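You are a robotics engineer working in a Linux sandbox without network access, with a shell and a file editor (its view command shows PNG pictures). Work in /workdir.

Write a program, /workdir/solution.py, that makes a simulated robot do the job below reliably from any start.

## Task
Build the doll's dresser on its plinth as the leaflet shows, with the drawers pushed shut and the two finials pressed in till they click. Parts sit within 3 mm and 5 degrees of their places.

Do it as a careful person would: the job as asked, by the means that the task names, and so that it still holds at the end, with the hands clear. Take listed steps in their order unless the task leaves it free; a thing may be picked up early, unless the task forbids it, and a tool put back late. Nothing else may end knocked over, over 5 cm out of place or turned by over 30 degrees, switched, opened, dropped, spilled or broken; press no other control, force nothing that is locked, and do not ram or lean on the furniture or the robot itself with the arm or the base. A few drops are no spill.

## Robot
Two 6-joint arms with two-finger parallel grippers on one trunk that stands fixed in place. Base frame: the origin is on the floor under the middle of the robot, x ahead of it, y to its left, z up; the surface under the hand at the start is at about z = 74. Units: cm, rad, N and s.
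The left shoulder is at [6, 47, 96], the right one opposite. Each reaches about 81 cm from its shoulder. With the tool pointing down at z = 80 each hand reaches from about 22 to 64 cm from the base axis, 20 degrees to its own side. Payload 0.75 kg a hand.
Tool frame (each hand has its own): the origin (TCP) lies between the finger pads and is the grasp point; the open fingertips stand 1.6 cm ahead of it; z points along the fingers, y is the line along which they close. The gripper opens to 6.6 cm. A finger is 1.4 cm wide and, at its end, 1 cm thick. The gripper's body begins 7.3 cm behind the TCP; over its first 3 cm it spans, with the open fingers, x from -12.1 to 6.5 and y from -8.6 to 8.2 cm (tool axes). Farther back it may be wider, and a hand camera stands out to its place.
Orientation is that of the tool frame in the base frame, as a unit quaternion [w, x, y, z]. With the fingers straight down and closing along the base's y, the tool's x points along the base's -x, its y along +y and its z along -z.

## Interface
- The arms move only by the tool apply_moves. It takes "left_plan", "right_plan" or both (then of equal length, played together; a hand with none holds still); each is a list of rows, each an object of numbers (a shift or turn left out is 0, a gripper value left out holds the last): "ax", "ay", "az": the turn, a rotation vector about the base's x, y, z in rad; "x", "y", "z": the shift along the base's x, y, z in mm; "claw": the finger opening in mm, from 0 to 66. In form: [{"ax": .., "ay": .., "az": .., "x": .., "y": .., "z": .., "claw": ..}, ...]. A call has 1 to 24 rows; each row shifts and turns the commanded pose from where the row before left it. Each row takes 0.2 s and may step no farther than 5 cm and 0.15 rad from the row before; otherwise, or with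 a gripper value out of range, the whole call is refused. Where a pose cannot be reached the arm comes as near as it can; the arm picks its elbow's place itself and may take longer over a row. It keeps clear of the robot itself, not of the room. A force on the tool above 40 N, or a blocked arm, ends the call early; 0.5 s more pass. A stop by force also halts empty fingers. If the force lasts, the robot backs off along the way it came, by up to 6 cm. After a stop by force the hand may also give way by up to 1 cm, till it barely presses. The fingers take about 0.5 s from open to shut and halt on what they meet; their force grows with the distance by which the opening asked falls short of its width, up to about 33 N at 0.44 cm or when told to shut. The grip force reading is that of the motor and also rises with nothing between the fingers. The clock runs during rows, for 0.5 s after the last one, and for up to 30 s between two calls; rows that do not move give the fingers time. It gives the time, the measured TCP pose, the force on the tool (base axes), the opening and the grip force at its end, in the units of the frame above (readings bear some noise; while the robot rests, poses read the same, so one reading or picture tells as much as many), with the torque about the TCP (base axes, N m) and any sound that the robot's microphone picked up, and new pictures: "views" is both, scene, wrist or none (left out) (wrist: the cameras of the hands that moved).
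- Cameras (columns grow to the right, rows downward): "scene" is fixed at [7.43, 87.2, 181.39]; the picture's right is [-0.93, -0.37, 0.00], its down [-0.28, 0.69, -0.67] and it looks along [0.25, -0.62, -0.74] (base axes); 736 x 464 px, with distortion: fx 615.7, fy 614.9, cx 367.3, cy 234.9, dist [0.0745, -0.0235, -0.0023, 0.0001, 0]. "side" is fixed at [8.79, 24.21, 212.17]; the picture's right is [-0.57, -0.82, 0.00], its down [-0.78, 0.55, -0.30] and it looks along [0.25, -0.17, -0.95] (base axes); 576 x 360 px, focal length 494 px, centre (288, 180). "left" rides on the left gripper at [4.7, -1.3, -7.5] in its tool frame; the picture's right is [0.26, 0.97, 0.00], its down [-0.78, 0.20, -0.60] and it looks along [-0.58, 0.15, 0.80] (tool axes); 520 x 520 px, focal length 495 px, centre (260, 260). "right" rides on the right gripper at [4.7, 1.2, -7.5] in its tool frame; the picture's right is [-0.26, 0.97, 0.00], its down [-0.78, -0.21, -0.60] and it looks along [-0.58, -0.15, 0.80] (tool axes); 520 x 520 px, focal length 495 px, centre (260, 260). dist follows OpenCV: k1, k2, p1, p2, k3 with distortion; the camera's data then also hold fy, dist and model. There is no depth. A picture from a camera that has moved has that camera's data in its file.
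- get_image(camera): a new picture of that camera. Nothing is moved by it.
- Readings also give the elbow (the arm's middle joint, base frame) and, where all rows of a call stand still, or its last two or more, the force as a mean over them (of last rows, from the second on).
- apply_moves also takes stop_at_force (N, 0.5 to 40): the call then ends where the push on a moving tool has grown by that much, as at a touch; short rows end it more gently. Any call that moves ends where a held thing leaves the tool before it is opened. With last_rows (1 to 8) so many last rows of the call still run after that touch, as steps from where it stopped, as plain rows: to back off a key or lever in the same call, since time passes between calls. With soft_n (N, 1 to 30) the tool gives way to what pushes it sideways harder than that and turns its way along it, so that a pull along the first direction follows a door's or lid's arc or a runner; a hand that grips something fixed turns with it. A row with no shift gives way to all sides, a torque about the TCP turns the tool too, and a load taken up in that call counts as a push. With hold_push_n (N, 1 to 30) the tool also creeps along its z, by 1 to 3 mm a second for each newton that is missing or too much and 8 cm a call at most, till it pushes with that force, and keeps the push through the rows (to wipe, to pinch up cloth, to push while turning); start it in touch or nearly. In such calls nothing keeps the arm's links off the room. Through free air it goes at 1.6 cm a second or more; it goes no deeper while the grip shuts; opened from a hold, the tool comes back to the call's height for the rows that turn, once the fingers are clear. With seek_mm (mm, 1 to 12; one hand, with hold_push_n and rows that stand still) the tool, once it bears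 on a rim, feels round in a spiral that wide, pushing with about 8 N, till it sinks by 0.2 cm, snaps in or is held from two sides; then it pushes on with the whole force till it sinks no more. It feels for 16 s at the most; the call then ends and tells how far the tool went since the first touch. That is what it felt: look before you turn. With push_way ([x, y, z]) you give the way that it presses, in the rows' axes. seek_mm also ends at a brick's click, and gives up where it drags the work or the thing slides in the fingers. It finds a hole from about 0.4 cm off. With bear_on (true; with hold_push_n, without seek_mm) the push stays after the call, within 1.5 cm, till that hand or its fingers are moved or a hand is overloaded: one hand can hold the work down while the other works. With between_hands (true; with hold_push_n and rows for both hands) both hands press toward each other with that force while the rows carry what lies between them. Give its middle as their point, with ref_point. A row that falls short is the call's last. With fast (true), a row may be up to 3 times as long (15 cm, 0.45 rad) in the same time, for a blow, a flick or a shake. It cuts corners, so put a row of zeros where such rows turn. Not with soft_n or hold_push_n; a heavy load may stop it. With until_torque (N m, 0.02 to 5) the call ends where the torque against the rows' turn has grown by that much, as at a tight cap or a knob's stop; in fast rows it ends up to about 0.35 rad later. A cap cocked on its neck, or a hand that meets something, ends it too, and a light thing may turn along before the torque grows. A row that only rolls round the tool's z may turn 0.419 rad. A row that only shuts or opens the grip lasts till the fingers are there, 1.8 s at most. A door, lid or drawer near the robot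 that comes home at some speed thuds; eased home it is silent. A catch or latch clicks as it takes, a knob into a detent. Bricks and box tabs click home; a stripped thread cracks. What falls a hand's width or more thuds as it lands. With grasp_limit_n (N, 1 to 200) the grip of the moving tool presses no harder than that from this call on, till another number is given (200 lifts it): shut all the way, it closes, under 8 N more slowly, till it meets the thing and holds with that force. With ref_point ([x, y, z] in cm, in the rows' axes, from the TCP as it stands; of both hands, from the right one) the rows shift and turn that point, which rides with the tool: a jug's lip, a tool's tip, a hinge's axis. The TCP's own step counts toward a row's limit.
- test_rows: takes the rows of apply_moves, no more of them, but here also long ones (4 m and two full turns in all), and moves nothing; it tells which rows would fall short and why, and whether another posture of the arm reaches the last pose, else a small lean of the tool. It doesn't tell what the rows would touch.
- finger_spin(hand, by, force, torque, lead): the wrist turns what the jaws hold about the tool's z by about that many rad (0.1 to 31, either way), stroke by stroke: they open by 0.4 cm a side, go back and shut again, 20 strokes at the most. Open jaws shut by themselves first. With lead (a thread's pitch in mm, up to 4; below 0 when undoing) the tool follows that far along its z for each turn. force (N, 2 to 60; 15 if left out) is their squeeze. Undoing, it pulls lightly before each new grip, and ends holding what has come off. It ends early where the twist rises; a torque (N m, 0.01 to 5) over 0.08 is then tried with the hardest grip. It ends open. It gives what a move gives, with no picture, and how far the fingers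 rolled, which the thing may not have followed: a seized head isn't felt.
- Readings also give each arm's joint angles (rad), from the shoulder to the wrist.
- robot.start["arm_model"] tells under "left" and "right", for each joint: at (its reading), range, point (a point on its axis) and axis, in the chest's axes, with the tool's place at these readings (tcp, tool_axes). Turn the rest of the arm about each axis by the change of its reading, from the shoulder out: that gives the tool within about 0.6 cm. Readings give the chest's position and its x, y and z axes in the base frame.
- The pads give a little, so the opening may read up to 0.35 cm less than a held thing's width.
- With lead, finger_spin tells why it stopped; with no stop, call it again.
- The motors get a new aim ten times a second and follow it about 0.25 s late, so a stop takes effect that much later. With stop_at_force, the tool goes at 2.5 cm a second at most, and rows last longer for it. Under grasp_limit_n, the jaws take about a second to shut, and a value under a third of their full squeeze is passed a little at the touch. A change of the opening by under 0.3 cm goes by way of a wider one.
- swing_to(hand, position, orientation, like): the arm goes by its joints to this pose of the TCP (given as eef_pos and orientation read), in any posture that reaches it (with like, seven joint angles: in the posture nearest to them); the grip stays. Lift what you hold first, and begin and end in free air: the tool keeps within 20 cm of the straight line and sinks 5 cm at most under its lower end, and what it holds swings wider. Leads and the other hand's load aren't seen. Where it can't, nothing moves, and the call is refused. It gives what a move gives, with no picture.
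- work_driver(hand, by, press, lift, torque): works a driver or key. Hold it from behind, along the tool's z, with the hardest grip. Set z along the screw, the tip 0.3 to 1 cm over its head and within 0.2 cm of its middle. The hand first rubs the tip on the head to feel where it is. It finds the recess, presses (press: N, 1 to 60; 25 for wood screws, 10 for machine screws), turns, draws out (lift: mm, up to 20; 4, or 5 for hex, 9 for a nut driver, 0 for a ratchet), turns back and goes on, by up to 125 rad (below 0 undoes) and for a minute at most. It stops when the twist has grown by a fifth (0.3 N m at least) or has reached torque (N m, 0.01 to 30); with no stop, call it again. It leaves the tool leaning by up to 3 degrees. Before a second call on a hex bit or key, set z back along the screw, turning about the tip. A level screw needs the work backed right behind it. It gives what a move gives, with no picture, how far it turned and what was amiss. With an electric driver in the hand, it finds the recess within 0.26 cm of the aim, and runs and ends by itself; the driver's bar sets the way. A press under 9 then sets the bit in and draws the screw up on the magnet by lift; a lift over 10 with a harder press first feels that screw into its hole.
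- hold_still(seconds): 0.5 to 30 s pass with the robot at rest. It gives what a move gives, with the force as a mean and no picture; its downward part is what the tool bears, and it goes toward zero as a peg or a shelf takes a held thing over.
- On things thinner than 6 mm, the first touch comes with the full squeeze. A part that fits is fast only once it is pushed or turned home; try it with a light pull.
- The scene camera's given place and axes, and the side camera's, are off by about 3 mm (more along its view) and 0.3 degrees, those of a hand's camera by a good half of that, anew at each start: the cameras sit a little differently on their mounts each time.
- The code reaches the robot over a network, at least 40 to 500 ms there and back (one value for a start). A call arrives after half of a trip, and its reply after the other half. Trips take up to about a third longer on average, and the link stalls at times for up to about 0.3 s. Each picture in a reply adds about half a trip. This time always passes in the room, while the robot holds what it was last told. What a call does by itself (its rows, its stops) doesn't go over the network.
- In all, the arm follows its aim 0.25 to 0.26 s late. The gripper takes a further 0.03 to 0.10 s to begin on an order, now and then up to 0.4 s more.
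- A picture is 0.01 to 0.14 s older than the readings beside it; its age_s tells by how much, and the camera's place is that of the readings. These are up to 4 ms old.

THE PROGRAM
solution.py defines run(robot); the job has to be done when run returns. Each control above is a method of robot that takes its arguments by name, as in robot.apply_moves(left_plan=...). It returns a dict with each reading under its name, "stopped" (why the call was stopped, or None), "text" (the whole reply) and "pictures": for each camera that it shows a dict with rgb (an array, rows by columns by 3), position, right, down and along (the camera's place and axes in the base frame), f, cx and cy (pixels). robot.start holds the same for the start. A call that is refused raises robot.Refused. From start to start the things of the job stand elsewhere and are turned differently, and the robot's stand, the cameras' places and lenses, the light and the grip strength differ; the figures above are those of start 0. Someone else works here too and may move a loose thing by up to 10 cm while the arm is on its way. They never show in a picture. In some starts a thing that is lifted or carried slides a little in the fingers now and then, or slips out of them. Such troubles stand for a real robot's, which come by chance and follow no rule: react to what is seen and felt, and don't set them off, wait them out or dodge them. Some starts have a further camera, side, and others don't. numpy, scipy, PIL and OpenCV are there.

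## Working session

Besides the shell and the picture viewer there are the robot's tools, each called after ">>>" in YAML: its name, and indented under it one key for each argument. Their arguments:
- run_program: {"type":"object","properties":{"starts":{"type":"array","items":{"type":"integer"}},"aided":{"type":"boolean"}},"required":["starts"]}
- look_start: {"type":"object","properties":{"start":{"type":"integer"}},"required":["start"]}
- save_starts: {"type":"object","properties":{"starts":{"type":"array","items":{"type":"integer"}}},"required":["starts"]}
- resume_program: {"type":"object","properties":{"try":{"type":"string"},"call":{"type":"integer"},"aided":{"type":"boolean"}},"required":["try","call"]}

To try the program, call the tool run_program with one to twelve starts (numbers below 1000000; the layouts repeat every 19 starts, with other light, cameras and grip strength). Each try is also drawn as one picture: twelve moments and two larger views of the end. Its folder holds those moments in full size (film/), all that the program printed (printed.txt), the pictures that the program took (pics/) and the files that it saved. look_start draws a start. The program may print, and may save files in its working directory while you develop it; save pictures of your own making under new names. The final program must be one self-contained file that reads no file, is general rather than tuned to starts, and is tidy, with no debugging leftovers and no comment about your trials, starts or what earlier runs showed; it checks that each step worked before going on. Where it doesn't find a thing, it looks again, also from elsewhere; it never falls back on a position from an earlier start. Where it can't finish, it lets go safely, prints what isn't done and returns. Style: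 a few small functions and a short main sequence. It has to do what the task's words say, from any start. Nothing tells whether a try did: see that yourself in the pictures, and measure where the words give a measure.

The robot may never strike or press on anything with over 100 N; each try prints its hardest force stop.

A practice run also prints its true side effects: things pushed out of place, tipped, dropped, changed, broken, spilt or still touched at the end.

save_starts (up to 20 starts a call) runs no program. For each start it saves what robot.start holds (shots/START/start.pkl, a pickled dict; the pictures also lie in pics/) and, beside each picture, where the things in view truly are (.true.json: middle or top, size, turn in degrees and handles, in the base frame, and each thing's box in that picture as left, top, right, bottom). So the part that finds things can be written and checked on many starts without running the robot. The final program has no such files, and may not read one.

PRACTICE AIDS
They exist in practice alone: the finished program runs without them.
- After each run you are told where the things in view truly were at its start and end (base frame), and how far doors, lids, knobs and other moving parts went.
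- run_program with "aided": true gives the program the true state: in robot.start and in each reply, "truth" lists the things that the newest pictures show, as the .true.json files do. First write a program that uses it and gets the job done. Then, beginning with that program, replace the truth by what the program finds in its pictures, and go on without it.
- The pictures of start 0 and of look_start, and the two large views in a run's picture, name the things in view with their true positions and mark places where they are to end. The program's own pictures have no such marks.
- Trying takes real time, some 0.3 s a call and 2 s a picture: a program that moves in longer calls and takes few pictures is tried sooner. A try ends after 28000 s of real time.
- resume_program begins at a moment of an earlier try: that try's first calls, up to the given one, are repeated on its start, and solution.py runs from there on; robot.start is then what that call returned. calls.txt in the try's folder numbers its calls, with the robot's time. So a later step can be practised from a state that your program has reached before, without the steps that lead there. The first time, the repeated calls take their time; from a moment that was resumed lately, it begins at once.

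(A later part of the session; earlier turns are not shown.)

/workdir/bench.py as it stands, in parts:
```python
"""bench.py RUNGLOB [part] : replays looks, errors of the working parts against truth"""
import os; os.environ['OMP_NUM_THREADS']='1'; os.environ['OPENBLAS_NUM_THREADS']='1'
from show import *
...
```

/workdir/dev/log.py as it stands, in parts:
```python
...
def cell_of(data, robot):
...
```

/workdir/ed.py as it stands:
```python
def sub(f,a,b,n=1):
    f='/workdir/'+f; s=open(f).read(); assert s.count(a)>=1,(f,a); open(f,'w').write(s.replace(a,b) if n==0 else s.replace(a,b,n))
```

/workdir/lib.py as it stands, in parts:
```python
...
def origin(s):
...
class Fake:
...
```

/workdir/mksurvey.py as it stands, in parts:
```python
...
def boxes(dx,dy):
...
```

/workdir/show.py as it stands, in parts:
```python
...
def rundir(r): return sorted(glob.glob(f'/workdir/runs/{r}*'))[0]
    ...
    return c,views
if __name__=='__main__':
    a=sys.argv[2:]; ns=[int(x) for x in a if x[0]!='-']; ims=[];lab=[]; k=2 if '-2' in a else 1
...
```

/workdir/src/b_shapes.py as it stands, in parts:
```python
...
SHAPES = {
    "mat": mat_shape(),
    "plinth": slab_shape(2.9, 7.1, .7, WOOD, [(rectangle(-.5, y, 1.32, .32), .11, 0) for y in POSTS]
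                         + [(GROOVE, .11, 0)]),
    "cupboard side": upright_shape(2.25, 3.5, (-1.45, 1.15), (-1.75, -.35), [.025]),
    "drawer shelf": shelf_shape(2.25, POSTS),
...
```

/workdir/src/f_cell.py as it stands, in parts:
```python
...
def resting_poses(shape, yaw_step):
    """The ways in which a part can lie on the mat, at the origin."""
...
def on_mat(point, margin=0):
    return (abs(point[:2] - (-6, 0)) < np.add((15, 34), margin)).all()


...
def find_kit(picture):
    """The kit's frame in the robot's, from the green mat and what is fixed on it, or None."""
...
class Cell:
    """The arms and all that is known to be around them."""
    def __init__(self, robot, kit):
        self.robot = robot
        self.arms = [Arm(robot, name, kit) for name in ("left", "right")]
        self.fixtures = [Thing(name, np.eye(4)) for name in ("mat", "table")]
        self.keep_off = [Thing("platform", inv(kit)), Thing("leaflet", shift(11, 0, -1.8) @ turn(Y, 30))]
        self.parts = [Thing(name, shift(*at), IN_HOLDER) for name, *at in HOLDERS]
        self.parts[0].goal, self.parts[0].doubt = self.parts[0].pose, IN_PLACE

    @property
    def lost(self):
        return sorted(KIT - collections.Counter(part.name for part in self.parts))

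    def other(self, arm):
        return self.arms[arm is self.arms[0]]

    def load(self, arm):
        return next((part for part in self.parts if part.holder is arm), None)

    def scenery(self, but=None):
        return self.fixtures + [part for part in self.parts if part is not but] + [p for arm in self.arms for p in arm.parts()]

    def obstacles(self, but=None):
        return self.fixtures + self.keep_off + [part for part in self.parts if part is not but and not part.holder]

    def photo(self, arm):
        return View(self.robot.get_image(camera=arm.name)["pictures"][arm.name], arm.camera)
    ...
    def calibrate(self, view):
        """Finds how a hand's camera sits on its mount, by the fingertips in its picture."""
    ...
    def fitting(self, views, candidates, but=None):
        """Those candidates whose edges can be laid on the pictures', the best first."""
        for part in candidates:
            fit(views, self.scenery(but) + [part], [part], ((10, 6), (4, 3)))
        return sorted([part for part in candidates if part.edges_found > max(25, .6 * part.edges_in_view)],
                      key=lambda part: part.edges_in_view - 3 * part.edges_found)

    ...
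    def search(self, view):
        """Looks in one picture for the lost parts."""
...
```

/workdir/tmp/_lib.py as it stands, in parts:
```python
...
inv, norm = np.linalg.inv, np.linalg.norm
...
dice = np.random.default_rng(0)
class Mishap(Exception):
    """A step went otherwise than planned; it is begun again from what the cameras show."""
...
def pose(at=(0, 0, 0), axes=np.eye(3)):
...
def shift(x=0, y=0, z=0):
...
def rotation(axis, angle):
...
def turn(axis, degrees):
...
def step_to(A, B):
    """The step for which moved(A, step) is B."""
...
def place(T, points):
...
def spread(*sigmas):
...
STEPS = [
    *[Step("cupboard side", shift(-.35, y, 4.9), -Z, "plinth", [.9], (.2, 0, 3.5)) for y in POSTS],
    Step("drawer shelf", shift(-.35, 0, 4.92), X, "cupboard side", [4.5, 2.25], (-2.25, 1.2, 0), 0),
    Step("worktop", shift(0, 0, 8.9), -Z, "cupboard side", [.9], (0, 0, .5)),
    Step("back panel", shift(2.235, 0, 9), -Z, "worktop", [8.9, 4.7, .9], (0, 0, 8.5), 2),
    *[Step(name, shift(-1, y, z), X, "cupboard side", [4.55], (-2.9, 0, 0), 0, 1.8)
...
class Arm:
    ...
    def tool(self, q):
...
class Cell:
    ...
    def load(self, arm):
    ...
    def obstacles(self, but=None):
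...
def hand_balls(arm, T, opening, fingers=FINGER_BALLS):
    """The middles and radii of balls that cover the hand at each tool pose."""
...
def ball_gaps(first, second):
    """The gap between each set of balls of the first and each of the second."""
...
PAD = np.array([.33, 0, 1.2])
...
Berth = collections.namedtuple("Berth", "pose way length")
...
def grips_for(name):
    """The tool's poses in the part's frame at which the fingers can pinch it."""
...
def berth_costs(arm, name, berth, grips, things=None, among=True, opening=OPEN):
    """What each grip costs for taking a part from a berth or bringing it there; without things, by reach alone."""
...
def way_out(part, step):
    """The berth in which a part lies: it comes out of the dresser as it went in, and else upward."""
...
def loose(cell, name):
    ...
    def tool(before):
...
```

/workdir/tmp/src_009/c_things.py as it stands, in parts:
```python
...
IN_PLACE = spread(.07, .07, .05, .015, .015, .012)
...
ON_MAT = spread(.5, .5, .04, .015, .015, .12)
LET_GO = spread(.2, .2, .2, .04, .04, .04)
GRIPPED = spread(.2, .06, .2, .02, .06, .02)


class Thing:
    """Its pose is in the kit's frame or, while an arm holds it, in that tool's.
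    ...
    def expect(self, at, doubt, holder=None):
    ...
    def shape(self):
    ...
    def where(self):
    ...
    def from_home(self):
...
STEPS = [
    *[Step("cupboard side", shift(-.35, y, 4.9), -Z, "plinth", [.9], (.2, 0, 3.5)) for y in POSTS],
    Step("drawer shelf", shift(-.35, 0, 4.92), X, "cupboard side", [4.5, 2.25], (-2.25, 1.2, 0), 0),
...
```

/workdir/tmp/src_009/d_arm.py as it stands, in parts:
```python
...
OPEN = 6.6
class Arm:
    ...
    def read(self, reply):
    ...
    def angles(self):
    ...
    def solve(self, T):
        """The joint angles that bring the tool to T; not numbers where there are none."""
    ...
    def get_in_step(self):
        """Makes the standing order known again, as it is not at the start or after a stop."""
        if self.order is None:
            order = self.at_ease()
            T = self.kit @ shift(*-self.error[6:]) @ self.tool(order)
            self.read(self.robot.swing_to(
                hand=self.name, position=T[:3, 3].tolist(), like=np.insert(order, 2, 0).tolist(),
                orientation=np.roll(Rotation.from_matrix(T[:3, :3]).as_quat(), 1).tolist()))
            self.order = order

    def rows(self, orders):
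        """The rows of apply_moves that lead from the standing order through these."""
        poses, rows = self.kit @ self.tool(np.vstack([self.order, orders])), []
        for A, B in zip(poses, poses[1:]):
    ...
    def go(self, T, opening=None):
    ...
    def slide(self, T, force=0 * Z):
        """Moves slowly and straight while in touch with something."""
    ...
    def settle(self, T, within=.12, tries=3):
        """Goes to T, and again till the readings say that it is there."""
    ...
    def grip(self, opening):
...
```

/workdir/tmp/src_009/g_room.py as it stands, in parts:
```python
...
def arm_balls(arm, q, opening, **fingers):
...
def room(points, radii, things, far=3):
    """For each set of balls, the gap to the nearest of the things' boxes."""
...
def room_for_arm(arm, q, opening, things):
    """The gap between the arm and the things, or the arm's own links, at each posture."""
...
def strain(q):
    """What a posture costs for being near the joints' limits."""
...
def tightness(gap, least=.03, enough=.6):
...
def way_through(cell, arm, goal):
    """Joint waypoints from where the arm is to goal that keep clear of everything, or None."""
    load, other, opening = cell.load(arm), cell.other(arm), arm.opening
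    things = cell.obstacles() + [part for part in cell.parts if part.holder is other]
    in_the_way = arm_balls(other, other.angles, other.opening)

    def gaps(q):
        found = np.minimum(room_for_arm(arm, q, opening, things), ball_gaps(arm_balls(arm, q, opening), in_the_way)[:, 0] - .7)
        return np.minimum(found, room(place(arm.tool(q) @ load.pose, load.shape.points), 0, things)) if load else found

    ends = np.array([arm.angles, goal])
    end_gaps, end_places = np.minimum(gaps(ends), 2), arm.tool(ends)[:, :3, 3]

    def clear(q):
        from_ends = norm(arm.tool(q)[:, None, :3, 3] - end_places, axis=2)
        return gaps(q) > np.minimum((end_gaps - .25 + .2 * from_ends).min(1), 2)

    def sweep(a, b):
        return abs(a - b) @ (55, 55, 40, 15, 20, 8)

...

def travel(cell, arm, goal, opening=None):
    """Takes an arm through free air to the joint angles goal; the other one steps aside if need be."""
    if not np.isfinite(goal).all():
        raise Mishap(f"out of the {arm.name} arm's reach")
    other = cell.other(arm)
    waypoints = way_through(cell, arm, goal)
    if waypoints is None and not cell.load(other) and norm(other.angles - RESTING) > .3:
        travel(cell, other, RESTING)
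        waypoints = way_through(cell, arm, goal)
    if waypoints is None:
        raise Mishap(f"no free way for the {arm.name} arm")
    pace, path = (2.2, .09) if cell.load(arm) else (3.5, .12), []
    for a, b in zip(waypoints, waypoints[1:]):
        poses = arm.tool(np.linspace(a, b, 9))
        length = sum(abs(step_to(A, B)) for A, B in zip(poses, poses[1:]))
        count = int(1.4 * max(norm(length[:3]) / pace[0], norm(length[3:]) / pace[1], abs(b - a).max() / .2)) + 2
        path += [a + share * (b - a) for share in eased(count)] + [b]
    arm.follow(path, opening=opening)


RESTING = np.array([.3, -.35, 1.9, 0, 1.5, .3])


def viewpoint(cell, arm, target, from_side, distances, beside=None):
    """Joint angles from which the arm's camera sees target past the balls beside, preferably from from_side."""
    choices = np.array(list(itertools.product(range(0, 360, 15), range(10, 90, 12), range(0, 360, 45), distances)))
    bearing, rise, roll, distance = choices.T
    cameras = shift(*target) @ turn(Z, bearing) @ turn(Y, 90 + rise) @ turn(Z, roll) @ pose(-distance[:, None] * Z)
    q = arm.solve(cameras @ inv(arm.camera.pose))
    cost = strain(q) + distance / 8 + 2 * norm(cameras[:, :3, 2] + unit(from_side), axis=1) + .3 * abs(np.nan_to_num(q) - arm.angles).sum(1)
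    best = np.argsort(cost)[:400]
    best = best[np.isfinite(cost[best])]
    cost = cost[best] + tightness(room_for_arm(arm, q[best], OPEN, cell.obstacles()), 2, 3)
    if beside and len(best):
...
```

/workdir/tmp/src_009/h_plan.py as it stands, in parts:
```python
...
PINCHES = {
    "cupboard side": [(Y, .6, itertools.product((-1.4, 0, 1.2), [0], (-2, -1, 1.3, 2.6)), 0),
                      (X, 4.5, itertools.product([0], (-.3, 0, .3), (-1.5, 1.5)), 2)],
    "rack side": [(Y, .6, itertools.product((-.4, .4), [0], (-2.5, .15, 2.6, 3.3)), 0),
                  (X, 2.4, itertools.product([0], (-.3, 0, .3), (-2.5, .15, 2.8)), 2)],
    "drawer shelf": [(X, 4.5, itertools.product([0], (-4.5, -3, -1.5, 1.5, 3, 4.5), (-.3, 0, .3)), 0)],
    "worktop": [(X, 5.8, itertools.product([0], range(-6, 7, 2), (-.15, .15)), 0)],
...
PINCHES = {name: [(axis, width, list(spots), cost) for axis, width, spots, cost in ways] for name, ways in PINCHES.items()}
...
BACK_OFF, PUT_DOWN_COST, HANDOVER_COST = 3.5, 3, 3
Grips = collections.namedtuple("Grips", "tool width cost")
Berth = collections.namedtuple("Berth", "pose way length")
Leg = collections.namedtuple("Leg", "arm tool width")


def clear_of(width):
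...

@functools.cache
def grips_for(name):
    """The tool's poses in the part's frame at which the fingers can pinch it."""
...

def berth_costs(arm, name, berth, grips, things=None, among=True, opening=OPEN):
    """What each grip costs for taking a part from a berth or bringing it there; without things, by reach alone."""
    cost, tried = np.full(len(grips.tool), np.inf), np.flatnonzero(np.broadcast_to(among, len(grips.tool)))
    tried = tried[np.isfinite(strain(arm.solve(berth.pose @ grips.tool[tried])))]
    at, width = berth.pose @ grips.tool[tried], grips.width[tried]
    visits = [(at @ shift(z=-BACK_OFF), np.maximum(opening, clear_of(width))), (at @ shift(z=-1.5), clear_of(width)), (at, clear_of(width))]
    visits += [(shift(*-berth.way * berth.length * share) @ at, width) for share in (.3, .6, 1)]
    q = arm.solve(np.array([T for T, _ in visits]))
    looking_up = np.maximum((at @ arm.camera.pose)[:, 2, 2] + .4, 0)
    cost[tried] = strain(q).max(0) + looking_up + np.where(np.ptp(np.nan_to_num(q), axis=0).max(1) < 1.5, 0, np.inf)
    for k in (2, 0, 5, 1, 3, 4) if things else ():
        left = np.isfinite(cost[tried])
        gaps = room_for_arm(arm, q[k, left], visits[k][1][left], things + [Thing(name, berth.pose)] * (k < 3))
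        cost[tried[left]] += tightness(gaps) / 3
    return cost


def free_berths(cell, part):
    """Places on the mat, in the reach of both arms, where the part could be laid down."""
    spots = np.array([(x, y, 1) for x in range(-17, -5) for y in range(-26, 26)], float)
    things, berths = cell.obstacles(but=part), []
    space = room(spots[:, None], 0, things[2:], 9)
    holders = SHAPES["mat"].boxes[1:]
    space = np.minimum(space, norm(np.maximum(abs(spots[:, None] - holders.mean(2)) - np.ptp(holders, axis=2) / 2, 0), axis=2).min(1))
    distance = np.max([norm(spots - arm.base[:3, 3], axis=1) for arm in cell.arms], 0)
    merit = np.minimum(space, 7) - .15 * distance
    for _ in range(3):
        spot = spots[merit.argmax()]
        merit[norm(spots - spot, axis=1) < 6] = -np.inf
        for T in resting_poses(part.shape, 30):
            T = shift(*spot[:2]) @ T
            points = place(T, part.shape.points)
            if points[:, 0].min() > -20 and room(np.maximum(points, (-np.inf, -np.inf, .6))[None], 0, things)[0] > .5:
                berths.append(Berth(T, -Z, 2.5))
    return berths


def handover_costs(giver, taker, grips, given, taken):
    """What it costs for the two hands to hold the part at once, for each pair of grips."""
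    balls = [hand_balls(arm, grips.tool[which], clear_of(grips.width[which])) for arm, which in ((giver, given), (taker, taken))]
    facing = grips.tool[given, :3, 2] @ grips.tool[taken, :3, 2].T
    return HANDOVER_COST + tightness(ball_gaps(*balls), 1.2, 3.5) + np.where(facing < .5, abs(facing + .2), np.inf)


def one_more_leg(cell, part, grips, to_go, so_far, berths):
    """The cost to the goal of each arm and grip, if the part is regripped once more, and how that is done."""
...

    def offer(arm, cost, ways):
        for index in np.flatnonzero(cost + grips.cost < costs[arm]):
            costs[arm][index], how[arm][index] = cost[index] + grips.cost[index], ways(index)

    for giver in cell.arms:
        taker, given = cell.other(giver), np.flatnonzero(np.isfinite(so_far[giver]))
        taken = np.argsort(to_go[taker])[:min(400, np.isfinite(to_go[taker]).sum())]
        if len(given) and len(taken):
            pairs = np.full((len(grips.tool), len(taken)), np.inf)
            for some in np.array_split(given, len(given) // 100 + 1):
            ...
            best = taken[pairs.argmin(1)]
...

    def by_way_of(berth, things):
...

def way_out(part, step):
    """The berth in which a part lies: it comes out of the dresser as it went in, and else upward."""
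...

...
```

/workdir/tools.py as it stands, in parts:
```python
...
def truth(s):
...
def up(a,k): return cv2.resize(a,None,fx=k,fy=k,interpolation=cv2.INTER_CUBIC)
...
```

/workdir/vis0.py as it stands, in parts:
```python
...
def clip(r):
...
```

```bash
cd /workdir; cat >> show.py <<'E'
E
python3 - <<'E'
from ed import sub
sub('show.py',"if __name__=='__main__':","def getstate(run,i): return cell_of(pickle.load(open(f'{rundir(run)}/state{i:02d}.pkl','rb'))['state'],None)\nif __name__=='__main__':")
E
cat > tmp/t16.py <<'E'
import sys; sys.path.insert(0,'/workdir')
from show import *
c=getstate('009_start7',3); step=STEPS[3]; p=loose(c,step.name)[0]
g=grips_for(p.name); things=c.obstacles(but=p)
goal=Berth(step.goal,step.way,5.7); L,R=c.arms
tg=berth_costs(L,p.name,goal,g,things,opening=0); sf=berth_costs(R,p.name,way_out(p,step),g,things)
D=lambda i:f'{place(g.tool[i],PAD).round(1)} z{g.tool[i][:3,2].round(2)} cam{g.tool[i][:3,0].round(1)}'
a,b=np.flatnonzero(np.isfinite(sf)),np.flatnonzero(np.isfinite(tg))
G=ball_gaps(hand_balls(R,g.tool[a],5.5),hand_balls(L,g.tool[b],5.5))
for k,j in enumerate(b): print(D(j),tg[j],G[:,k].max(),D(a[G[:,k].argmax()]))
E
python3 tmp/t16.py
```

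```text
[ 0.   1.5 -0.3] z[ 0.   -0.34 -0.94] cam[ 0.   0.9 -0.3] 1.728374335109781 0.32764577865600586 [ 0.  -4.5  0. ] z[ 0.    0.64 -0.77] cam[0.  0.8 0.6]
[0.  1.5 0. ] z[ 0.   -0.34 -0.94] cam[ 0.   0.9 -0.3] 1.3003678045237481 0.5495014190673828 [ 0.  -4.5  0. ] z[ 0.    0.64 -0.77] cam[0.  0.8 0.6]
[0.  1.5 0.3] z[ 0.   -0.34 -0.94] cam[ 0.   0.9 -0.3] 1.2657701855093548 0.777860164642334 [ 0.  -4.5  0. ] z[ 0.    0.64 -0.77] cam[0.  0.8 0.6]
```

```bash
cd /workdir; python3 - <<'E'
from ed import sub
sub('src/c_things.py','[.9], (.2, 0, 3.5))','[.9], (.8, 0, 3.5))')

# ---- arm
sub('src/d_arm.py','''            self.read(self.robot.swing_to(
                hand=self.name, position=T[:3, 3].tolist(), like=np.insert(order, 2, 0).tolist(),
                orientation=np.roll(Rotation.from_matrix(T[:3, :3]).as_quat(), 1).tolist()))
            self.order = order
''','''            try:
                self.read(self.robot.swing_to(
                    hand=self.name, position=T[:3, 3].tolist(), like=np.insert(order, 2, 0).tolist(),
                    orientation=np.roll(Rotation.from_matrix(T[:3, :3]).as_quat(), 1).tolist()))
                self.order = order
            except self.robot.Refused:
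                self.order = self.reading
''')

# ---- room
s=open('src/g_room.py').read()
a=s.index('def travel('); b=s.index('    pace, path = ')
s=s[:a]+'''def travel(cell, arm, goal, opening=None):
    """Takes an arm through free air to the joint angles goal."""
    waypoints = way_through(cell, arm, goal)
    if waypoints is None:
        raise Mishap(f"no free way for the {arm.name} arm")
'''+s[b:]
s=s.replace('''RESTING = np.array([.3, -.35, 1.9, 0, 1.5, .3])
''','''RESTING = np.array([.3, -.35, 1.9, 0, 1.5, .3])


def go_to_work(cell, arm, poses, opening=None):
    """Takes an arm to the first of the poses in which it will work; an idle other arm makes room first."""
    other, postures = cell.other(arm), arm.solve(np.array(poses))
    if not np.isfinite(postures).all():
        raise Mishap(f"that is out of the {arm.name} arm's reach")
    gap = ball_gaps(arm_balls(arm, postures, OPEN), arm_balls(other, other.angles, OPEN)).min()
    if not cell.load(other) and (gap < 4 or way_through(cell, arm, postures[0]) is None):
        travel(cell, other, RESTING)
    travel(cell, arm, postures[0], opening)
''')
s=s.replace('''    ends = np.array([arm.angles, goal])
''','''    if not ball_gaps(arm_balls(arm, goal, opening), in_the_way).item() > .7:
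        return None
    ends = np.array([arm.angles, goal])
''')
open('src/g_room.py','w').write(s)

# ---- plan
s=open('src/h_plan.py').read()
s=s.replace('(-4.5, -3, -1.5, 1.5, 3, 4.5), (-.3, 0, .3)','(-5.1, -3.2, -2, -1.1, 1.1, 2, 3.2, 5.1), (0, .3)')
a=s.index('@functools.cache\ndef grips_for'); b=s.index('def berth_costs')
s=s[:a]+'''def spins(name):
    """The turns about its own axis that leave a part looking the same."""
    return turn(Z, np.arange(0, 360, 20 if name == "finial" else 360))


@functools.cache
def grips_for(name, askew):
    """The tool's poses in the part's frame at which the fingers can pinch it, squarely or also askew."""
    found, leans = [], [(np.eye(3), 0)]
    if askew and name == "back panel":
        leans += [(rotation(axis, angle), 3) for axis in (Y, Z) for angle in (-.13, .13)]
    elif askew:
        leans += [(rotation(Z, angle), 2 + 10 * abs(angle)) for angle in (-.3, -.2, -.1, .1, .2, .3)]
    for axis, width, spots, cost in PINCHES[name]:
        for spot, side, angle, (lean, more) in itertools.product(spots, (1, -1), np.radians(range(0, 360, 10)), leans):
            along = rotation(axis, angle) @ np.roll(axis, 1)
            T = pose(spot, lean @ np.c_[np.cross(side * axis, along), side * axis, along]) @ shift(*-PAD)
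            found.append((T, width, cost + more + .06 * norm(spot)))
    tool, width, cost = map(np.array, zip(*found))
    in_tool = place(inv(tool), SHAPES[name].points)
    depth = np.where(abs(in_tool[..., 0]) < 2, -in_tool[..., 2], 0).max(1).clip(0)
    return Grips(tool[depth < 4.5], width[depth < 4.5], (cost + .1 * depth)[depth < 4.5])


def grips_and_start(cell, part, berth, askew):
    """The grips on a part, and what each costs each arm to begin with; a held part has its present grip alone."""
    grips, turns = grips_for(part.name, askew), spins(part.name)
    if part.holder:
        grips = Grips(*[np.concatenate([column, [now]]) for column, now in zip(grips, (inv(part.pose), part.width, 0))])
    present = np.tile(np.arange(len(grips.tool)) == len(grips.tool) - 1, len(turns))
    grips = Grips((turns[:, None] @ grips.tool).reshape(-1, 4, 4), *np.tile(grips[1:], len(turns)))
    if part.holder:
        return grips, {arm: np.where(present & (arm is part.holder), 0, np.inf) for arm in cell.arms}
    return grips, {arm: berth_costs(arm, part.name, berth, grips, cell.obstacles(but=part)) for arm in cell.arms}


def however_spun(part, costs):
    count = len(spins(part.name))
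    return {arm: np.tile(cost.reshape(count, -1).min(0), count) for arm, cost in costs.items()}


'''+s[b:]
a=s.index('def free_berths'); b=s.index('def handover_costs')
s=s[:a]+'''def free_berths(cell, part, liking):
    """Places on the mat where the part could be laid down, at the three spots with most room and liking."""
    spots = np.array([(x, y, 1) for x in range(-17, 6) for y in range(-31, 32)], float)
    things, berths = cell.obstacles(but=part), []
    holders = SHAPES["mat"].boxes[1:]
    space = norm(np.maximum(abs(spots[:, None] - holders.mean(2)) - np.ptp(holders, axis=2) / 2, 0), axis=2).min(1)
    merit = np.minimum(space, room(spots[:, None], 0, things[2:], 7)) + liking(spots)
    for _ in range(3):
        spot = spots[merit.argmax()]
        merit[norm(spots - spot, axis=1) < 6] = -np.inf
        for T in resting_poses(part.shape, 30):
            T = shift(*spot[:2]) @ T
            points = place(T, part.shape.points)
            if on_mat(points, -.5) and room(np.maximum(points, (-np.inf, -np.inf, .6))[None], 0, things)[0] > .5:
                berths.append(Berth(T, -Z, 2.5))
    return berths


'''+s[b:]
a=s.index('def way_out')
s=s[:a]+'''def way_up(part):
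    return Berth(part.where, -Z, max(2.2, 3.5 - place(part.where, part.shape.starts)[:, 2].min()))


def way_out(part, step):
    """The berth in which a part lies: it comes out of the dresser as it went in, and else upward."""
    offset = part.where[:3, 3] - step.goal[:3, 3]
    if norm(np.cross(offset, step.way)) < .8 and -offset @ step.way < step.gates[0]:
        return Berth(part.where, step.way, step.gates[0] + 1 + offset @ step.way)
    return way_up(part)


def plan(cell, part, step, askew=False):
    """The cheapest way of a part to its goal: the grip to begin with, and what to do with it:
    a Leg to hand it over to, a Berth to lay it in, or None to fit it in."""
    grips, so_far = grips_and_start(cell, part, way_out(part, step), askew)
    grips = grips._replace(cost=grips.cost + cell.setbacks * dice.random(len(grips.cost)))
    goal = Berth(shift(*-step.way * step.short) @ step.goal, step.way, step.gates[0] + 1.2 - step.short)
    off_line = norm(np.cross(place(grips.tool, PAD[None])[:, 0], step.way), axis=1)
    to_go = {arm: berth_costs(arm, part.name, goal, grips, cell.obstacles(but=part), opening=0) + grips.cost + .2 * off_line
             for arm in cell.arms}
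    how, options = {arm: np.full(len(grips.tool), None) for arm in cell.arms}, []
    for legs in (1, 2, 3):
        for arm, cost in (to_go if part.holder else however_spun(part, to_go)).items():
            k = (so_far[arm] + cost).argmin()
            options.append(Plan(so_far[arm][k] + cost[k], part, Leg(arm, grips.tool[k], grips.width[k]), how[arm][k]))
        best = min(options, key=lambda option: option.cost)
        if best.cost < 3.5 * legs + 1 or legs == 3:
            return best
        if legs == 1:
            later = however_spun(part, to_go)
            berths = free_berths(cell, part, lambda at: -.15 * np.max([norm(at - arm.base[:3, 3], axis=1) for arm in cell.arms], 0))
        else:
            anyhow = {arm: np.zeros(len(grips.tool)) for arm in cell.arms}
            later = however_spun(part, one_more_leg(cell, part, grips, later, anyhow, berths)[0])
        to_go, how = one_more_leg(cell, part, grips, later, so_far, berths)


def plan_aside(cell, part):
    """The cheapest way to lay a part that is in the way somewhere else, the same side up."""
    grips, so_far = grips_and_start(cell, part, way_up(part), False)
    options = [Plan(np.inf, part, None, None)]
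    for berth in free_berths(cell, part, lambda at: .5 * np.minimum(norm(at - part.where[:3, 3], axis=1), 16)):
        for arm in cell.arms if berth.pose[2, :3] @ part.where[2, :3] > .9 else ():
            cost = so_far[arm] + grips.cost + berth_costs(
                arm, part.name, berth, grips, cell.obstacles(but=part), np.isfinite(so_far[arm]))
            options.append(Plan(cost.min(), part, Leg(arm, grips.tool[cost.argmin()], grips.width[cost.argmin()]), berth))
    return min(options, key=lambda option: option.cost)


def in_the_way(cell, parts, step):
    """A loose thing on the mat without which one of these parts could be brought to its goal."""
    known = cell.parts
    lying = [thing for thing in known if thing.doubt is ON_MAT and thing not in parts]
    for thing in sorted(lying, key=lambda thing: norm(thing.where[:2, 3] - (-8, 0))):
        cell.parts = [part for part in known if part is not thing]
        cost = min(plan(cell, part, step).cost for part in parts)
        cell.parts = known
        if np.isfinite(cost):
            return thing
'''
s=s.replace('''Leg = collections.namedtuple("Leg", "arm tool width")
''','''Leg = collections.namedtuple("Leg", "arm tool width")
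Plan = collections.namedtuple("Plan", "cost part leg then")
''')
s=s.replace('''        if len(given) and len(taken):''','''        if len(given) and len(taken) and part.name != "finial":''')
open('src/h_plan.py','w').write(s)
sub('src/f_cell.py','(abs(point[:2] - (-6, 0))','(abs(point[..., :2] - (-6, 0))')
sub('src/f_cell.py','''        self.robot = robot
''','''        self.robot, self.setbacks = robot, 0
''')
E
cat > tmp/t2.py <<'E'
import sys,os; sys.path.insert(0,'/workdir'); os.environ['OMP_NUM_THREADS']='1'; os.environ['OPENBLAS_NUM_THREADS']='1'
from lib import *
def mkcell(s):
    c=Cell(Fake(load(s)),shift(*origin(s)))
    for t in truth(s):
        if 'doll' in t['name']: c.parts.append(Thing(t['name'].replace('doll ',''),shift(*(np.array(t['centre'])-origin(s)+(0,0,.03)))@turn(Z,t['yaw']+90),ON_MAT))
    return c
def desc(P,leg):
    T=P@leg.tool; sp=place(leg.tool,PAD)
    f=lambda v:','.join(f'{x+0:.1f}'.replace('0.','.').replace('-.0','0').replace('.0','0') if abs(x)<1 else f'{x:.1f}' for x in v)
    return f"{leg.arm.name[0].upper()}[{leg.width} @{f(sp)} z{f(leg.tool[:3,2])}]"
def sim(s):
    c=mkcell(s); lines=[]
    for i,step in enumerate(STEPS):
        t=time.time(); out=''; first=None
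        for _ in range(9):
            try: pl=choose(c,step)
            except Mishap as e: out+=' FAIL '+str(e); p=loose(c,step.name)[0]; break
            cost,p,leg,nxt=pl; first=first if first is not None else cost
            if p.name!=step.name or (isinstance(nxt,Berth) and p not in [q for q in loose(c,step.name)]):
                out+=f' ASIDE {p.name} {p.pose[:2,3].round(0)}->{nxt.pose[:2,3].round(0)} '; p.expect(nxt.pose,ON_MAT); first=None; continue
            if not p.holder: out+=desc(p.where,leg); hold(p,leg); continue
            hold(p,leg)
            if nxt is None: break
            if isinstance(nxt,Leg): out+=' >hand> '+desc(p.where,nxt); hold(p,nxt)
            else: out+=f' >down {nxt.pose[:2,3].round(0)} up{nxt.pose[2,:3].round(0)}> '; p.expect(nxt.pose,ON_MAT)
        else: out+=' LOOP'
        p.expect(step.goal,IN_PLACE); p.goal=step.goal
        if ALL or first is None or first>2.5 or 'FAIL' in out or '>' in out: lines.append(f'{s} {i} {step.name:13s} {first or 0:.1f} {out} ({time.time()-t:.0f}s)')
    return '\n'.join(lines)
ALL='-a' in sys.argv
if __name__=='__main__':
    import multiprocessing
    with multiprocessing.Pool(2) as P:
        for r in P.imap(sim,[int(a) for a in sys.argv[1:] if a[0]!='-']): print(r,flush=True)
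E
cat > src/i_skills.py <<'E'

# ---------------------------------------------------------------- looking for parts

LOOKOUTS = [(-7, 22), (-7, -24), (-9, 3), (-7, -8), (4, 20), (4, -20), (-18, 26), (-18, -26), (-18, 0), (6, 0),
            (-4, 38), (-4, -38)]
FROM_ABOVE, FROM_ASIDE = np.array([-.5, -.3, 1]), np.array([-1, -.4, .5])


def check(cell, *arms):
    """Looks; a part that has gone from its place on the mat is sought in the same pictures."""
    views = cell.look(*arms)
    gone = [part for part in cell.parts if part.missed and part.doubt is ON_MAT]
    for part in gone:
        cell.parts.remove(part)
    for view in views if gone else ():
        cell.search(view)
    return views


def look_down_on(cell, x, y):
    """Looks at a place of the mat with the nearer of the free hands."""
    arm = min(cell.arms, key=lambda arm: abs(arm.base[1, 3] - y) + 100 * bool(cell.load(arm)))
    posture = viewpoint(cell, arm, np.array([x, y, 0.]), FROM_ABOVE * (1, arm.sign, 1), (34, 40))
    go_to_work(cell, arm, [arm.tool(posture)], OPEN)
    view, = check(cell, arm)
    if arm.camera.pose is arm.camera.home:
        cell.calibrate(view)
    cell.search(view)


def survey(cell):
    """Looks over the mat, place by place, till all parts are known."""
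    for x, y in LOOKOUTS:
        if cell.lost:
            look_down_on(cell, x, y)


def watch_from_aside(cell, arm, point, poses):
    """Brings the other hand's camera to where it sees a point while the arm works in these poses."""
    watcher, postures = cell.other(arm), arm.solve(np.array([*poses, arm.where]))
    if not np.isfinite(postures).all():
        raise Mishap(f"that is out of the {arm.name} arm's reach")
    side, beside = FROM_ASIDE * (1, watcher.sign, 1), arm_balls(arm, postures, OPEN)
    travel(cell, watcher, viewpoint(cell, watcher, point, side, (20, 24, 29, 35), beside), OPEN)


def refind(cell, views, part, guesses):
    """Tries other poses for a part whose edges fit poorly; tells whether it is seen then."""
    if not part.clearly_seen:
        rivals = [Thing(part.name, T, 4 * part.doubt, part.holder) for T in [part.pose, *guesses]]
        for best in cell.fitting(views, rivals, but=part)[:1]:
            if best.merit > part.merit:
                part.pose, part.edges_found, part.edges_in_view = best.pose, best.edges_found, best.edges_in_view
    return part.seen


def check_hold(cell, part, *arms):
    """Finds how a part sits in the fingers, by these arms' cameras or both; tells how far it has slid."""
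    views = check(cell, *arms or cell.arms)
    slides = [shift(x, 0, z) for x, z in ((.6, 0), (-.6, 0), (0, .6), (0, 1.2), (.6, .8), (-.6, .8))]
    swings = [turn(Y, angle) for angle in (10, -10, 20, -20, 35, -35)]
    if not refind(cell, views, part, [shift(*PAD) @ slip @ shift(*-PAD) @ part.home for slip in slides + swings]):
        raise Mishap(f"the {part.name} is not to be seen in the {part.holder.name} hand")
    slip, part.home = norm(part.from_home() * (1, 1, 1, 4, 4, 4)), part.pose
    return slip


# ---------------------------------------------------------------- handling

def take(cell, part, leg, then=()):
    """Closes a hand on a part, where it lies or where the other hand holds it."""
    arm, planned, name = leg.arm, part.where, part.name

    def tool(before):
        return part.where @ leg.tool @ shift(z=-before)

    go_to_work(cell, arm, [tool(BACK_OFF), tool(0), *then], OPEN)
    for _ in range(3):
        if part.holder:
            check_hold(cell, part)
        else:
            views = check(cell, arm)
            if part in cell.parts and not part.seen:
                cell.parts.remove(part)
                cell.search(views[0])
        if part not in cell.parts or part.name != name or norm(step_to(planned, part.where) * (1, 1, 1, 6, 6, 6)) > 2:
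            raise Mishap(f"the {name} is not where it was")
        if norm(step_to(arm.where, tool(BACK_OFF))[:3]) < 1:
            break
        arm.go(tool(BACK_OFF))
    arm.go(tool(1.5), clear_of(leg.width))
    arm.settle(tool(1.4), .25, 2)
    arm.slide(tool(0))
    arm.settle(tool(0), .15, 2)
    if norm(step_to(arm.where, tool(0))[:3]) > .45:
        raise Mishap(f"the fingers do not get round the {name}")
    arm.grip(0)
    if not leg.width - .4 < arm.opening < leg.width + .7:
        raise Mishap(f"the fingers closed to {arm.opening} cm on the {name}")


def back_off(arm, width):
    arm.grip(clear_of(width))
    arm.slide(arm.where @ shift(z=-1.2))
    arm.go(arm.where @ shift(z=1.2 - BACK_OFF))


def hold(part, leg):
    part.expect(inv(leg.tool), GRIPPED, leg.arm)
    part.width = leg.width


def pick_up(cell, part, leg, berth):
    lift = shift(*-berth.way * berth.length)
    take(cell, part, leg, [lift @ part.where @ leg.tool])
    hold(part, leg)
    leg.arm.slide(lift @ leg.arm.where)
    if abs(leg.tool[:3, 1]).max() < .999 and part.name != "finial":
        part.doubt = ASKEW
        check_hold(cell, part, leg.arm)
        part.doubt = GRIPPED


def let_go(part):
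    arm = part.holder
    part.expect(part.where, LET_GO)
    back_off(arm, part.width)


def meeting(cell, part, leg):
    """The holder's joint angles at which the other hand can best take the part over."""
    giver, count = part.holder, 6000
    tools = np.array([inv(part.pose), leg.tool])
    middle = np.mean([arm.base[:3, 3] for arm in cell.arms], 0)
    at = np.c_[dice.uniform(-17, -8, count), middle[1] + dice.uniform(-8, 8, count), dice.uniform(9, 20, count)]
    poses = pose(at, Rotation.random(count, random_state=dice).as_matrix()) @ shift(*-tools[:, :3, 3].mean(0))
    visits = [(arm, arm.solve(poses @ tool @ shift(z=-back))) for arm, tool in zip((giver, leg.arm), tools) for back in (0, BACK_OFF)]
    cost = sum(strain(q) + .05 * np.square(np.nan_to_num(q[:, 3])) for _, q in visits) + at[:, 2] / 10
    cost += sum(np.maximum((poses @ tool @ arm.camera.pose)[:, 2, 2] + .4, 0) for arm, tool in zip((giver, leg.arm), tools))
    best = np.argsort(cost)[:min(200, np.isfinite(cost).sum())]
    if len(best):
        gaps = [room_for_arm(arm, q[best], OPEN, cell.obstacles()) for arm, q in visits]
        gaps.append(room(place(poses[best], part.shape.points), 0, cell.obstacles()))
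        gaps.append(.8 + ball_gaps(arm_balls(giver, visits[0][1][best], clear_of(part.width)),
                                   arm_balls(leg.arm, visits[2][1][best], clear_of(leg.width))).diagonal())
        cost = cost[best] + tightness(np.min(gaps, 0), 1.8, 3)
        if np.isfinite(cost).any():
            return visits[0][1][best[cost.argmin()]]
    raise Mishap(f"the hands cannot meet with the {part.name}")


def hand_over(cell, part, leg):
    giver, width = part.holder, part.width
    go_to_work(cell, giver, [giver.tool(meeting(cell, part, leg))])
    check_hold(cell, part, giver)
    take(cell, part, leg)
    hold(part, leg)
    back_off(giver, width)


def lay_down(cell, part, berth):
    arm = part.holder

    def tool(above):
        return shift(z=above) @ berth.pose @ inv(part.pose)

    go_to_work(cell, arm, [tool(berth.length), tool(0) @ shift(z=-BACK_OFF), tool(0)])
    if check_hold(cell, part, arm) > 1:
        raise Mishap(f"the {part.name} has shifted in the fingers")
    arm.go(tool(.5))
    arm.slide(tool(-.15))
    let_go(part)
    part.expect(pose((*part.pose[:2, 3], berth.pose[2, 3]), berth.pose[:3, :3]), ON_MAT)


# ---------------------------------------------------------------- joining

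def joints(cell, step):
    """For each mate of a step, the point where the part will touch it, and how far that lies off its place."""
    for mate in cell.parts:
        if mate.name == step.mates and mate.goal is not None:
            point = np.clip(place(inv(mate.goal), step.goal[:3, 3]), mate.shape.low, mate.shape.high)
            yield place(mate.goal, point), place(mate.pose, point) - place(mate.goal, point)


def target(cell, step):
    """The step's goal, shifted as the parts are that it meets."""
    return shift(*np.mean([off for _, off in joints(cell, step)], 0)) @ step.goal


def unspun(part):
    """A part's pose without any turn that leaves it looking the same."""
    turned = part.where @ spins(part.name)
    return turned[turned[:, 0, 0].argmax()]


def still_to_go(cell, part, step):
    """How far the part is from home along its way, at the joint where it is farthest."""
    return max((point + off - place(part.where @ inv(step.goal), point)) @ step.way for point, off in joints(cell, step))


def in_line(cell, part, step):
    """Whether a part lies in its joints, be it not yet home."""
    step_left = step_to(part.where, target(cell, step))
    askew = norm(np.cross(part.where[:3, 2], Z)) if part.name == "finial" else norm(step_left[3:])
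    return norm(np.cross(step_left[:3], step.way)) < .3 and askew < .09 and -.3 < still_to_go(cell, part, step) < step.gates[-1] - .2


def meeting_point(part, step):
    return step.goal[:3, 3] + step.way * ((part.shape.starts @ step.way).max() - step.gates[0])


def fit_in(cell, part, step):
    """Leads a held part through its gates, while the other hand's camera watches too."""
    arm = part.holder

    def tool(before):
        return shift(*-step.way * before) @ target(cell, step) @ inv(part.pose)

    def look():
        if check_hold(cell, part) > .7:
            raise Mishap(f"the {part.name} has shifted in the fingers")

    def passes(gate):
        arm.slide(tool(gate + .45))
        arm.settle(tool(gate + .45), tries=2)
        arm.slide(tool(gate - .5), min(step.force, 1.5) * step.way)
        look()
        if still_to_go(cell, part, step) < gate - .25:
            return True
        arm.slide(shift(*-step.way * (gate + .6 - step_to(part.where, step.goal)[:3] @ step.way)) @ arm.where)
        look()

    poses = [tool(step.short), tool(step.short) @ shift(z=-BACK_OFF), tool(step.gates[0] + 1.2)]
    watch_from_aside(cell, arm, meeting_point(part, step), poses)
    travel(cell, arm, arm.solve(poses[-1]))
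    look()
    for gate in step.gates:
        if still_to_go(cell, part, step) > gate - .25 and not any(passes(gate) for _ in range(6)):
            raise Mishap(f"the {part.name} does not go in")
    arm.slide(tool(step.short), step.force * step.way)
    look()
    let_go(part)


@functools.cache
def pokes():
    """Poses of a shut hand whose fingertips are at the origin and point more or less along z."""
    return np.array([turn(Z, bearing) @ turn(Y, tilt) @ turn(Z, roll - bearing) @ shift(-.33, 0, -1.7)
                     for tilt in (0, 15, 30, 45) for bearing in range(0, 360, 45 if tilt else 360) for roll in range(0, 360, 30)])


def press(cell, part, step, force):
    """Pushes a part home with shut fingers."""
    facing = turn(Y, 90 if step.way[0] else 180) @ pokes()

    def tool(part_at, before):
        return shift(*place(part_at, step.spot) - before * step.way) @ facing

    options = []
    for arm in cell.arms:
        start, end = arm.solve(tool(part.where, 1.5)), arm.solve(tool(step.goal, .5))
        cost = strain(start) + strain(end) + 3 - 3 * facing[:, :3, 2] @ step.way + .5 * abs(np.nan_to_num(start) - arm.angles).sum(1)
        fine = np.isfinite(cost)
        cost[fine] += tightness(room_for_arm(arm, start[fine], .6, cell.obstacles()), .3, 1.2)
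        cost[fine] += tightness(room_for_arm(arm, end[fine], .6, cell.obstacles(but=part) + [Thing(part.name, step.goal)]), .2, .5)
        options.append((cost.min(), arm, cost.argmin()))
    cost, arm, choice = min(options, key=lambda option: option[0])
    if not np.isfinite(cost):
        raise Mishap(f"no fingertip gets at the {part.name}")
    facing = facing[choice]
    watch_from_aside(cell, arm, place(part.where, step.spot), [tool(step.goal, 0), tool(part.where, 1.5)])
    travel(cell, arm, arm.solve(tool(part.where, 1.5)), 0)
    check(cell, *cell.arms)
    arm.settle(tool(part.where, .6), .15)
    arm.slide(tool(target(cell, step), -.1), force * step.way)
    arm.slide(tool(target(cell, step), 1.5))
    part.expect(shift(*step.way * (step_to(part.where, target(cell, step))[:3] @ step.way)) @ part.where, LET_GO)
E
cat > src/j_main.py <<'E'
# ---------------------------------------------------------------- the job

ATTEMPTS = 8


def loose(cell, name):
    return [part for part in cell.parts if part.name == name and part.goal is None]


def choose(cell, step):
    """The best plan for one of the loose parts of the step's kind, or else for a thing in its way."""
    parts = [part for part in loose(cell, step.name) if part.holder] or loose(cell, step.name)
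    if not parts:
        raise Mishap(f"no {step.name} is to be seen")
    for askew in (False, True):
        best = min((plan(cell, part, step, askew) for part in parts), key=lambda option: option.cost)
        if np.isfinite(best.cost):
            return best
        hindrance = None if parts[0].holder or askew else in_the_way(cell, parts, step)
        if hindrance and np.isfinite((best := plan_aside(cell, hindrance)).cost):
            return best
    raise Mishap(f"the {step.name} cannot be gripped as it lies")


def bring(cell, step):
    """Takes a loose part of the step's kind to its place, regripping it on the way as needed."""
    for _ in range(9):
        if not any(part.holder for part in cell.parts):
            survey(cell)
        _, part, leg, then = choose(cell, step)
        if part.name != step.name:
            pick_up(cell, part, leg, way_up(part))
            lay_down(cell, part, then)
        elif not part.holder:
            pick_up(cell, part, leg, way_out(part, step))
        else:
            hold(part, leg)
            if then is None:
                fit_in(cell, part, step)
                return part
            (hand_over if isinstance(then, Leg) else lay_down)(cell, part, then)
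    raise Mishap(f"the {step.name} gets no nearer")


def seat(cell, part, step):
    """Looks whether a part that was let go is home, and pushes it there if it isn't."""
    for attempt in range(4):
        views = check(cell, *cell.arms)
        guesses = [shift(*-step.way * back) @ part.home for back in (.4, .8, 1.3, 1.8)]
        if not (refind(cell, views, part, guesses) and in_line(cell, part, step)):
            raise Mishap(f"the {part.name} is not in its joints")
        if still_to_go(cell, part, step) < .15:
            part.goal, part.doubt = step.goal, IN_PLACE
            part.home = part.pose if part.name == "finial" else step.goal
            return
        part.home = part.pose
        press(cell, part, step, max(step.force, .5) * (1 + attempt / 2))
    raise Mishap(f"the {part.name} does not go home")


def recover(cell, step):
    """Gets the hands clear of what they touch after a mishap, and makes sure of what they hold."""
    for arm in cell.arms:
        part, things = cell.load(arm), cell.obstacles() + [part for part in cell.parts if part.holder]
        if not part and room_for_arm(arm, arm.angles[None], arm.opening, things)[0] < .8:
            back_off(arm, arm.opening)
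    for part in [part for part in cell.parts if part.holder]:
        try:
            check_hold(cell, part)
        except Mishap:
            cell.parts.remove(part)
        if norm(part.where[:3, 3] - step.goal[:3, 3]) < step.gates[0] + 1:
            berth = way_out(part, step)
            part.holder.slide(shift(*-berth.way * berth.length) @ part.holder.where)
    for arm in cell.arms if cell.setbacks > 1 else ():
        if not cell.load(arm):
            travel(cell, arm, RESTING)


def build(cell, step):
    for cell.setbacks in range(ATTEMPTS):
        try:
            if cell.setbacks:
                recover(cell, step)
            started = [part for part in loose(cell, step.name) if not part.holder and in_line(cell, part, step)]
            seat(cell, started[0] if started else bring(cell, step), step)
            return True
        except (Mishap, cell.robot.Refused) as trouble:
            print(f"{step.name}: {trouble}")


def run(robot):
    cell = Cell(robot, find_kit(robot.start["pictures"]["scene"]))
    for x, y in LOOKOUTS[:2]:
        look_down_on(cell, x, y)
    for step in STEPS:
        if not build(cell, step):
            break
E
python3 - <<'E'
from ed import sub
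sub('src/i_skills.py','''def unspun(part):
    """A part's pose without any turn that leaves it looking the same."""
    turned = part.where @ spins(part.name)
    return turned[turned[:, 0, 0].argmax()]


''','')
sub('src/c_things.py','''GRIPPED = spread(.2, .06, .2, .02, .06, .02)
''','''GRIPPED = spread(.2, .06, .2, .02, .06, .02)
ASKEW = spread(.6, .3, .6, .15, .15, .15)
''')
sub('src/c_things.py','''    @property
    def missed(self):''','''    @property
    def clearly_seen(self):
        return self.edges_found > max(20, .62 * self.edges_in_view)

    @property
    def merit(self):
        return 3 * self.edges_found - self.edges_in_view

    @property
    def missed(self):''')
sub('src/f_cell.py','''        return sorted([part for part in candidates if part.edges_found > max(25, .6 * part.edges_in_view)],
                      key=lambda part: part.edges_in_view - 3 * part.edges_found)''','''        return sorted([part for part in candidates if part.clearly_seen], key=lambda part: -part.merit)''')
E
time python3 tmp/t2.py 6 18 7 0 | cut -c1-250
```

```text
6 3 drawer shelf  10.0 R[4.5 @0,-5.1,.3 z-.1,.8,-.6] >hand> L[4.5 @0,1.1,.3 z0,-.3,-.9] (5s)
6 4 worktop       0.0  FAIL the worktop cannot be gripped as it lies (11s)
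6 5 back panel    7.5 L[0.5 @0,-3.5,6.5 z.1,-.8,-.6] (1s)
6 7 red drawer    3.4 L[5.5 @.6,0,.5 z0,0,-1.0] >down [-17.  -4.] up[0. 0. 1.]> L[5.5 @-1.2,0,.5 z.3,0,-.9] (4s)
6 8 blue drawer   3.8 R[5.5 @-1.2,0,.5 z.5,0,-.9] >down [-17.  -4.] up[-1.  0.  0.]> L[5.5 @-1.2,0,.5 z.5,0,-.9] (7s)
6 9 blue drawer   3.8 R[5.5 @-1.2,0,.5 z.5,0,-.9] >down [-17.  -4.] up[-1.  0.  0.]> L[5.5 @-1.2,0,.5 z.5,0,-.9] (3s)
6 10 rack side     7.1 L[0.6 @-.4,0,3.3 z.3,0,-.9] >hand> R[0.6 @.4,0,-2.5 z-10,0,-.2] >hand> L[0.6 @-.4,0,3.3 z.5,0,-.9] (5s)
6 12 plate shelf   4.2 R[2.4 @0,-5.0,.3 z0,.6,-.8] >hand> L[0.6 @-.6,0,0 z10,-.2,0] (2s)
6 13 plate shelf   6.8 L[2.4 @0,0,0 z0,-.2,-10] >hand> R[2.4 @0,5.0,-.3 z0,-.9,.3] >hand> L[0.6 @-.7,0,0 z10,.2,0] (2s)
6 15 finial        4.6 R[1.4 @0,0,.4 z.5,0,-.9] >down [-17.  -7.] up[-1.  0.  0.]> L[1.4 @0,0,.5 z.9,0,-.3] (4s)
6 16 finial        4.9 R[1.4 @0,0,.4 z.5,.2,-.9] >down [-17.  -7.] up[1. 0. 0.]> L[1.4 @0,0,.5 z-.9,0,-.3] (2s)
18 3 drawer shelf  0.0  FAIL the drawer shelf cannot be gripped as it lies (4s)
18 4 worktop       8.8 R[5.8 @0,-6.0,.2 z.2,.7,-.6] (15s)
18 5 back panel    5.1 L[0.5 @0,3.5,6.5 z.1,-.9,-.5] (2s)
18 8 blue drawer   3.6 R[5.5 @.6,0,.5 z-.5,0,-.9] >down [-17.  -4.] up[0. 0. 1.]> L[5.5 @-1.2,0,.5 z.6,0,-.8] (9s)
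18 9 blue drawer   3.5 R[5.5 @.6,0,.5 z-.5,0,-.9] >down [-17.  -4.] up[0. 0. 1.]> L[5.5 @-1.2,0,.5 z.5,0,-.9] (5s)
18 12 plate shelf   4.3 R[2.4 @0,-5.0,.3 z0,.6,-.8] >hand> L[0.6 @-.6,0,0 z10,-.2,0] (2s)
18 13 plate shelf   4.4 L[2.4 @0,5.0,.3 z0,-.3,-.9] >hand> R[0.6 @-.6,0,0 z.9,.5,0] (1s)
18 14 cornice       4.0 R[3.7 @0,-6.0,.2 z0,.6,-.8] >hand> L[3.7 @0,0,.1 z0,-.9,-.5] (1s)
18 16 finial        4.2 R[1.4 @0,0,.4 z.5,0,-.9] >down [-17.  -1.] up[-1.  0.  0.]> L[1.4 @0,0,.5 z.9,0,-.3] (4s)
7 3 drawer shelf  7.1  ASIDE blue drawer [ -8. -31.]->[-17.  -4.] R[4.5 @0,-5.1,.3 z0,.8,-.6] >hand> L[4.5 @0,1.1,.3 z0,-.3,-.9] (6s)
7 7 red drawer    4.0 L[5.5 @-.6,0,.5 z0,0,-1.0] >down [-17.   5.] up[0. 0. 1.]> L[5.5 @-1.2,0,.5 z.5,0,-.9] (3s)
7 9 blue drawer   3.4 R[5.5 @-.6,0,.5 z.3,0,-.9] >down [-17.  -2.] up[0. 0. 1.]> L[5.5 @-1.2,0,.5 z.5,0,-.9] (4s)
7 10 rack side     3.4 L[0.6 @-.4,0,3.3 z.9,0,-.5] (1s)
7 12 plate shelf   4.3 R[2.4 @0,-5.0,.3 z0,.6,-.8] >hand> L[0.6 @-.6,0,0 z10,-.2,0] (1s)
7 13 plate shelf   3.7 L[2.4 @0,5.0,.3 z0,-.5,-.9] >hand> R[0.6 @-.6,0,0 z.9,.3,0] (1s)
0 3 drawer shelf  5.6 R[4.5 @0,-5.1,.3 z0,.2,-10] >down [-17.   2.] up[0. 0. 1.]> L[4.5 @0,2.0,.3 z0,-.2,-10] (1s)
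0 4 worktop       3.2 R[5.8 @0,-4.0,.2 z0,.8,-.6] (0s)
0 9 blue drawer   3.4 R[5.5 @.6,0,.5 z-.3,0,-.9] >down [-17.  -4.] up[0. 0. 1.]> L[5.5 @-1.2,0,.5 z.5,0,-.9] (3s)
0 12 plate shelf   4.2 R[2.4 @0,-5.0,.3 z0,.6,-.8] >hand> L[0.6 @-.6,0,0 z10,-.2,0] (1s)
0 13 plate shelf   3.9 L[2.4 @0,5.0,0 z0,-.3,-.9] >hand> R[0.6 @-.6,0,0 z.9,.5,0] (1s)
real	1m12.125s
user	2m5.367s
sys	0m6.754s
```

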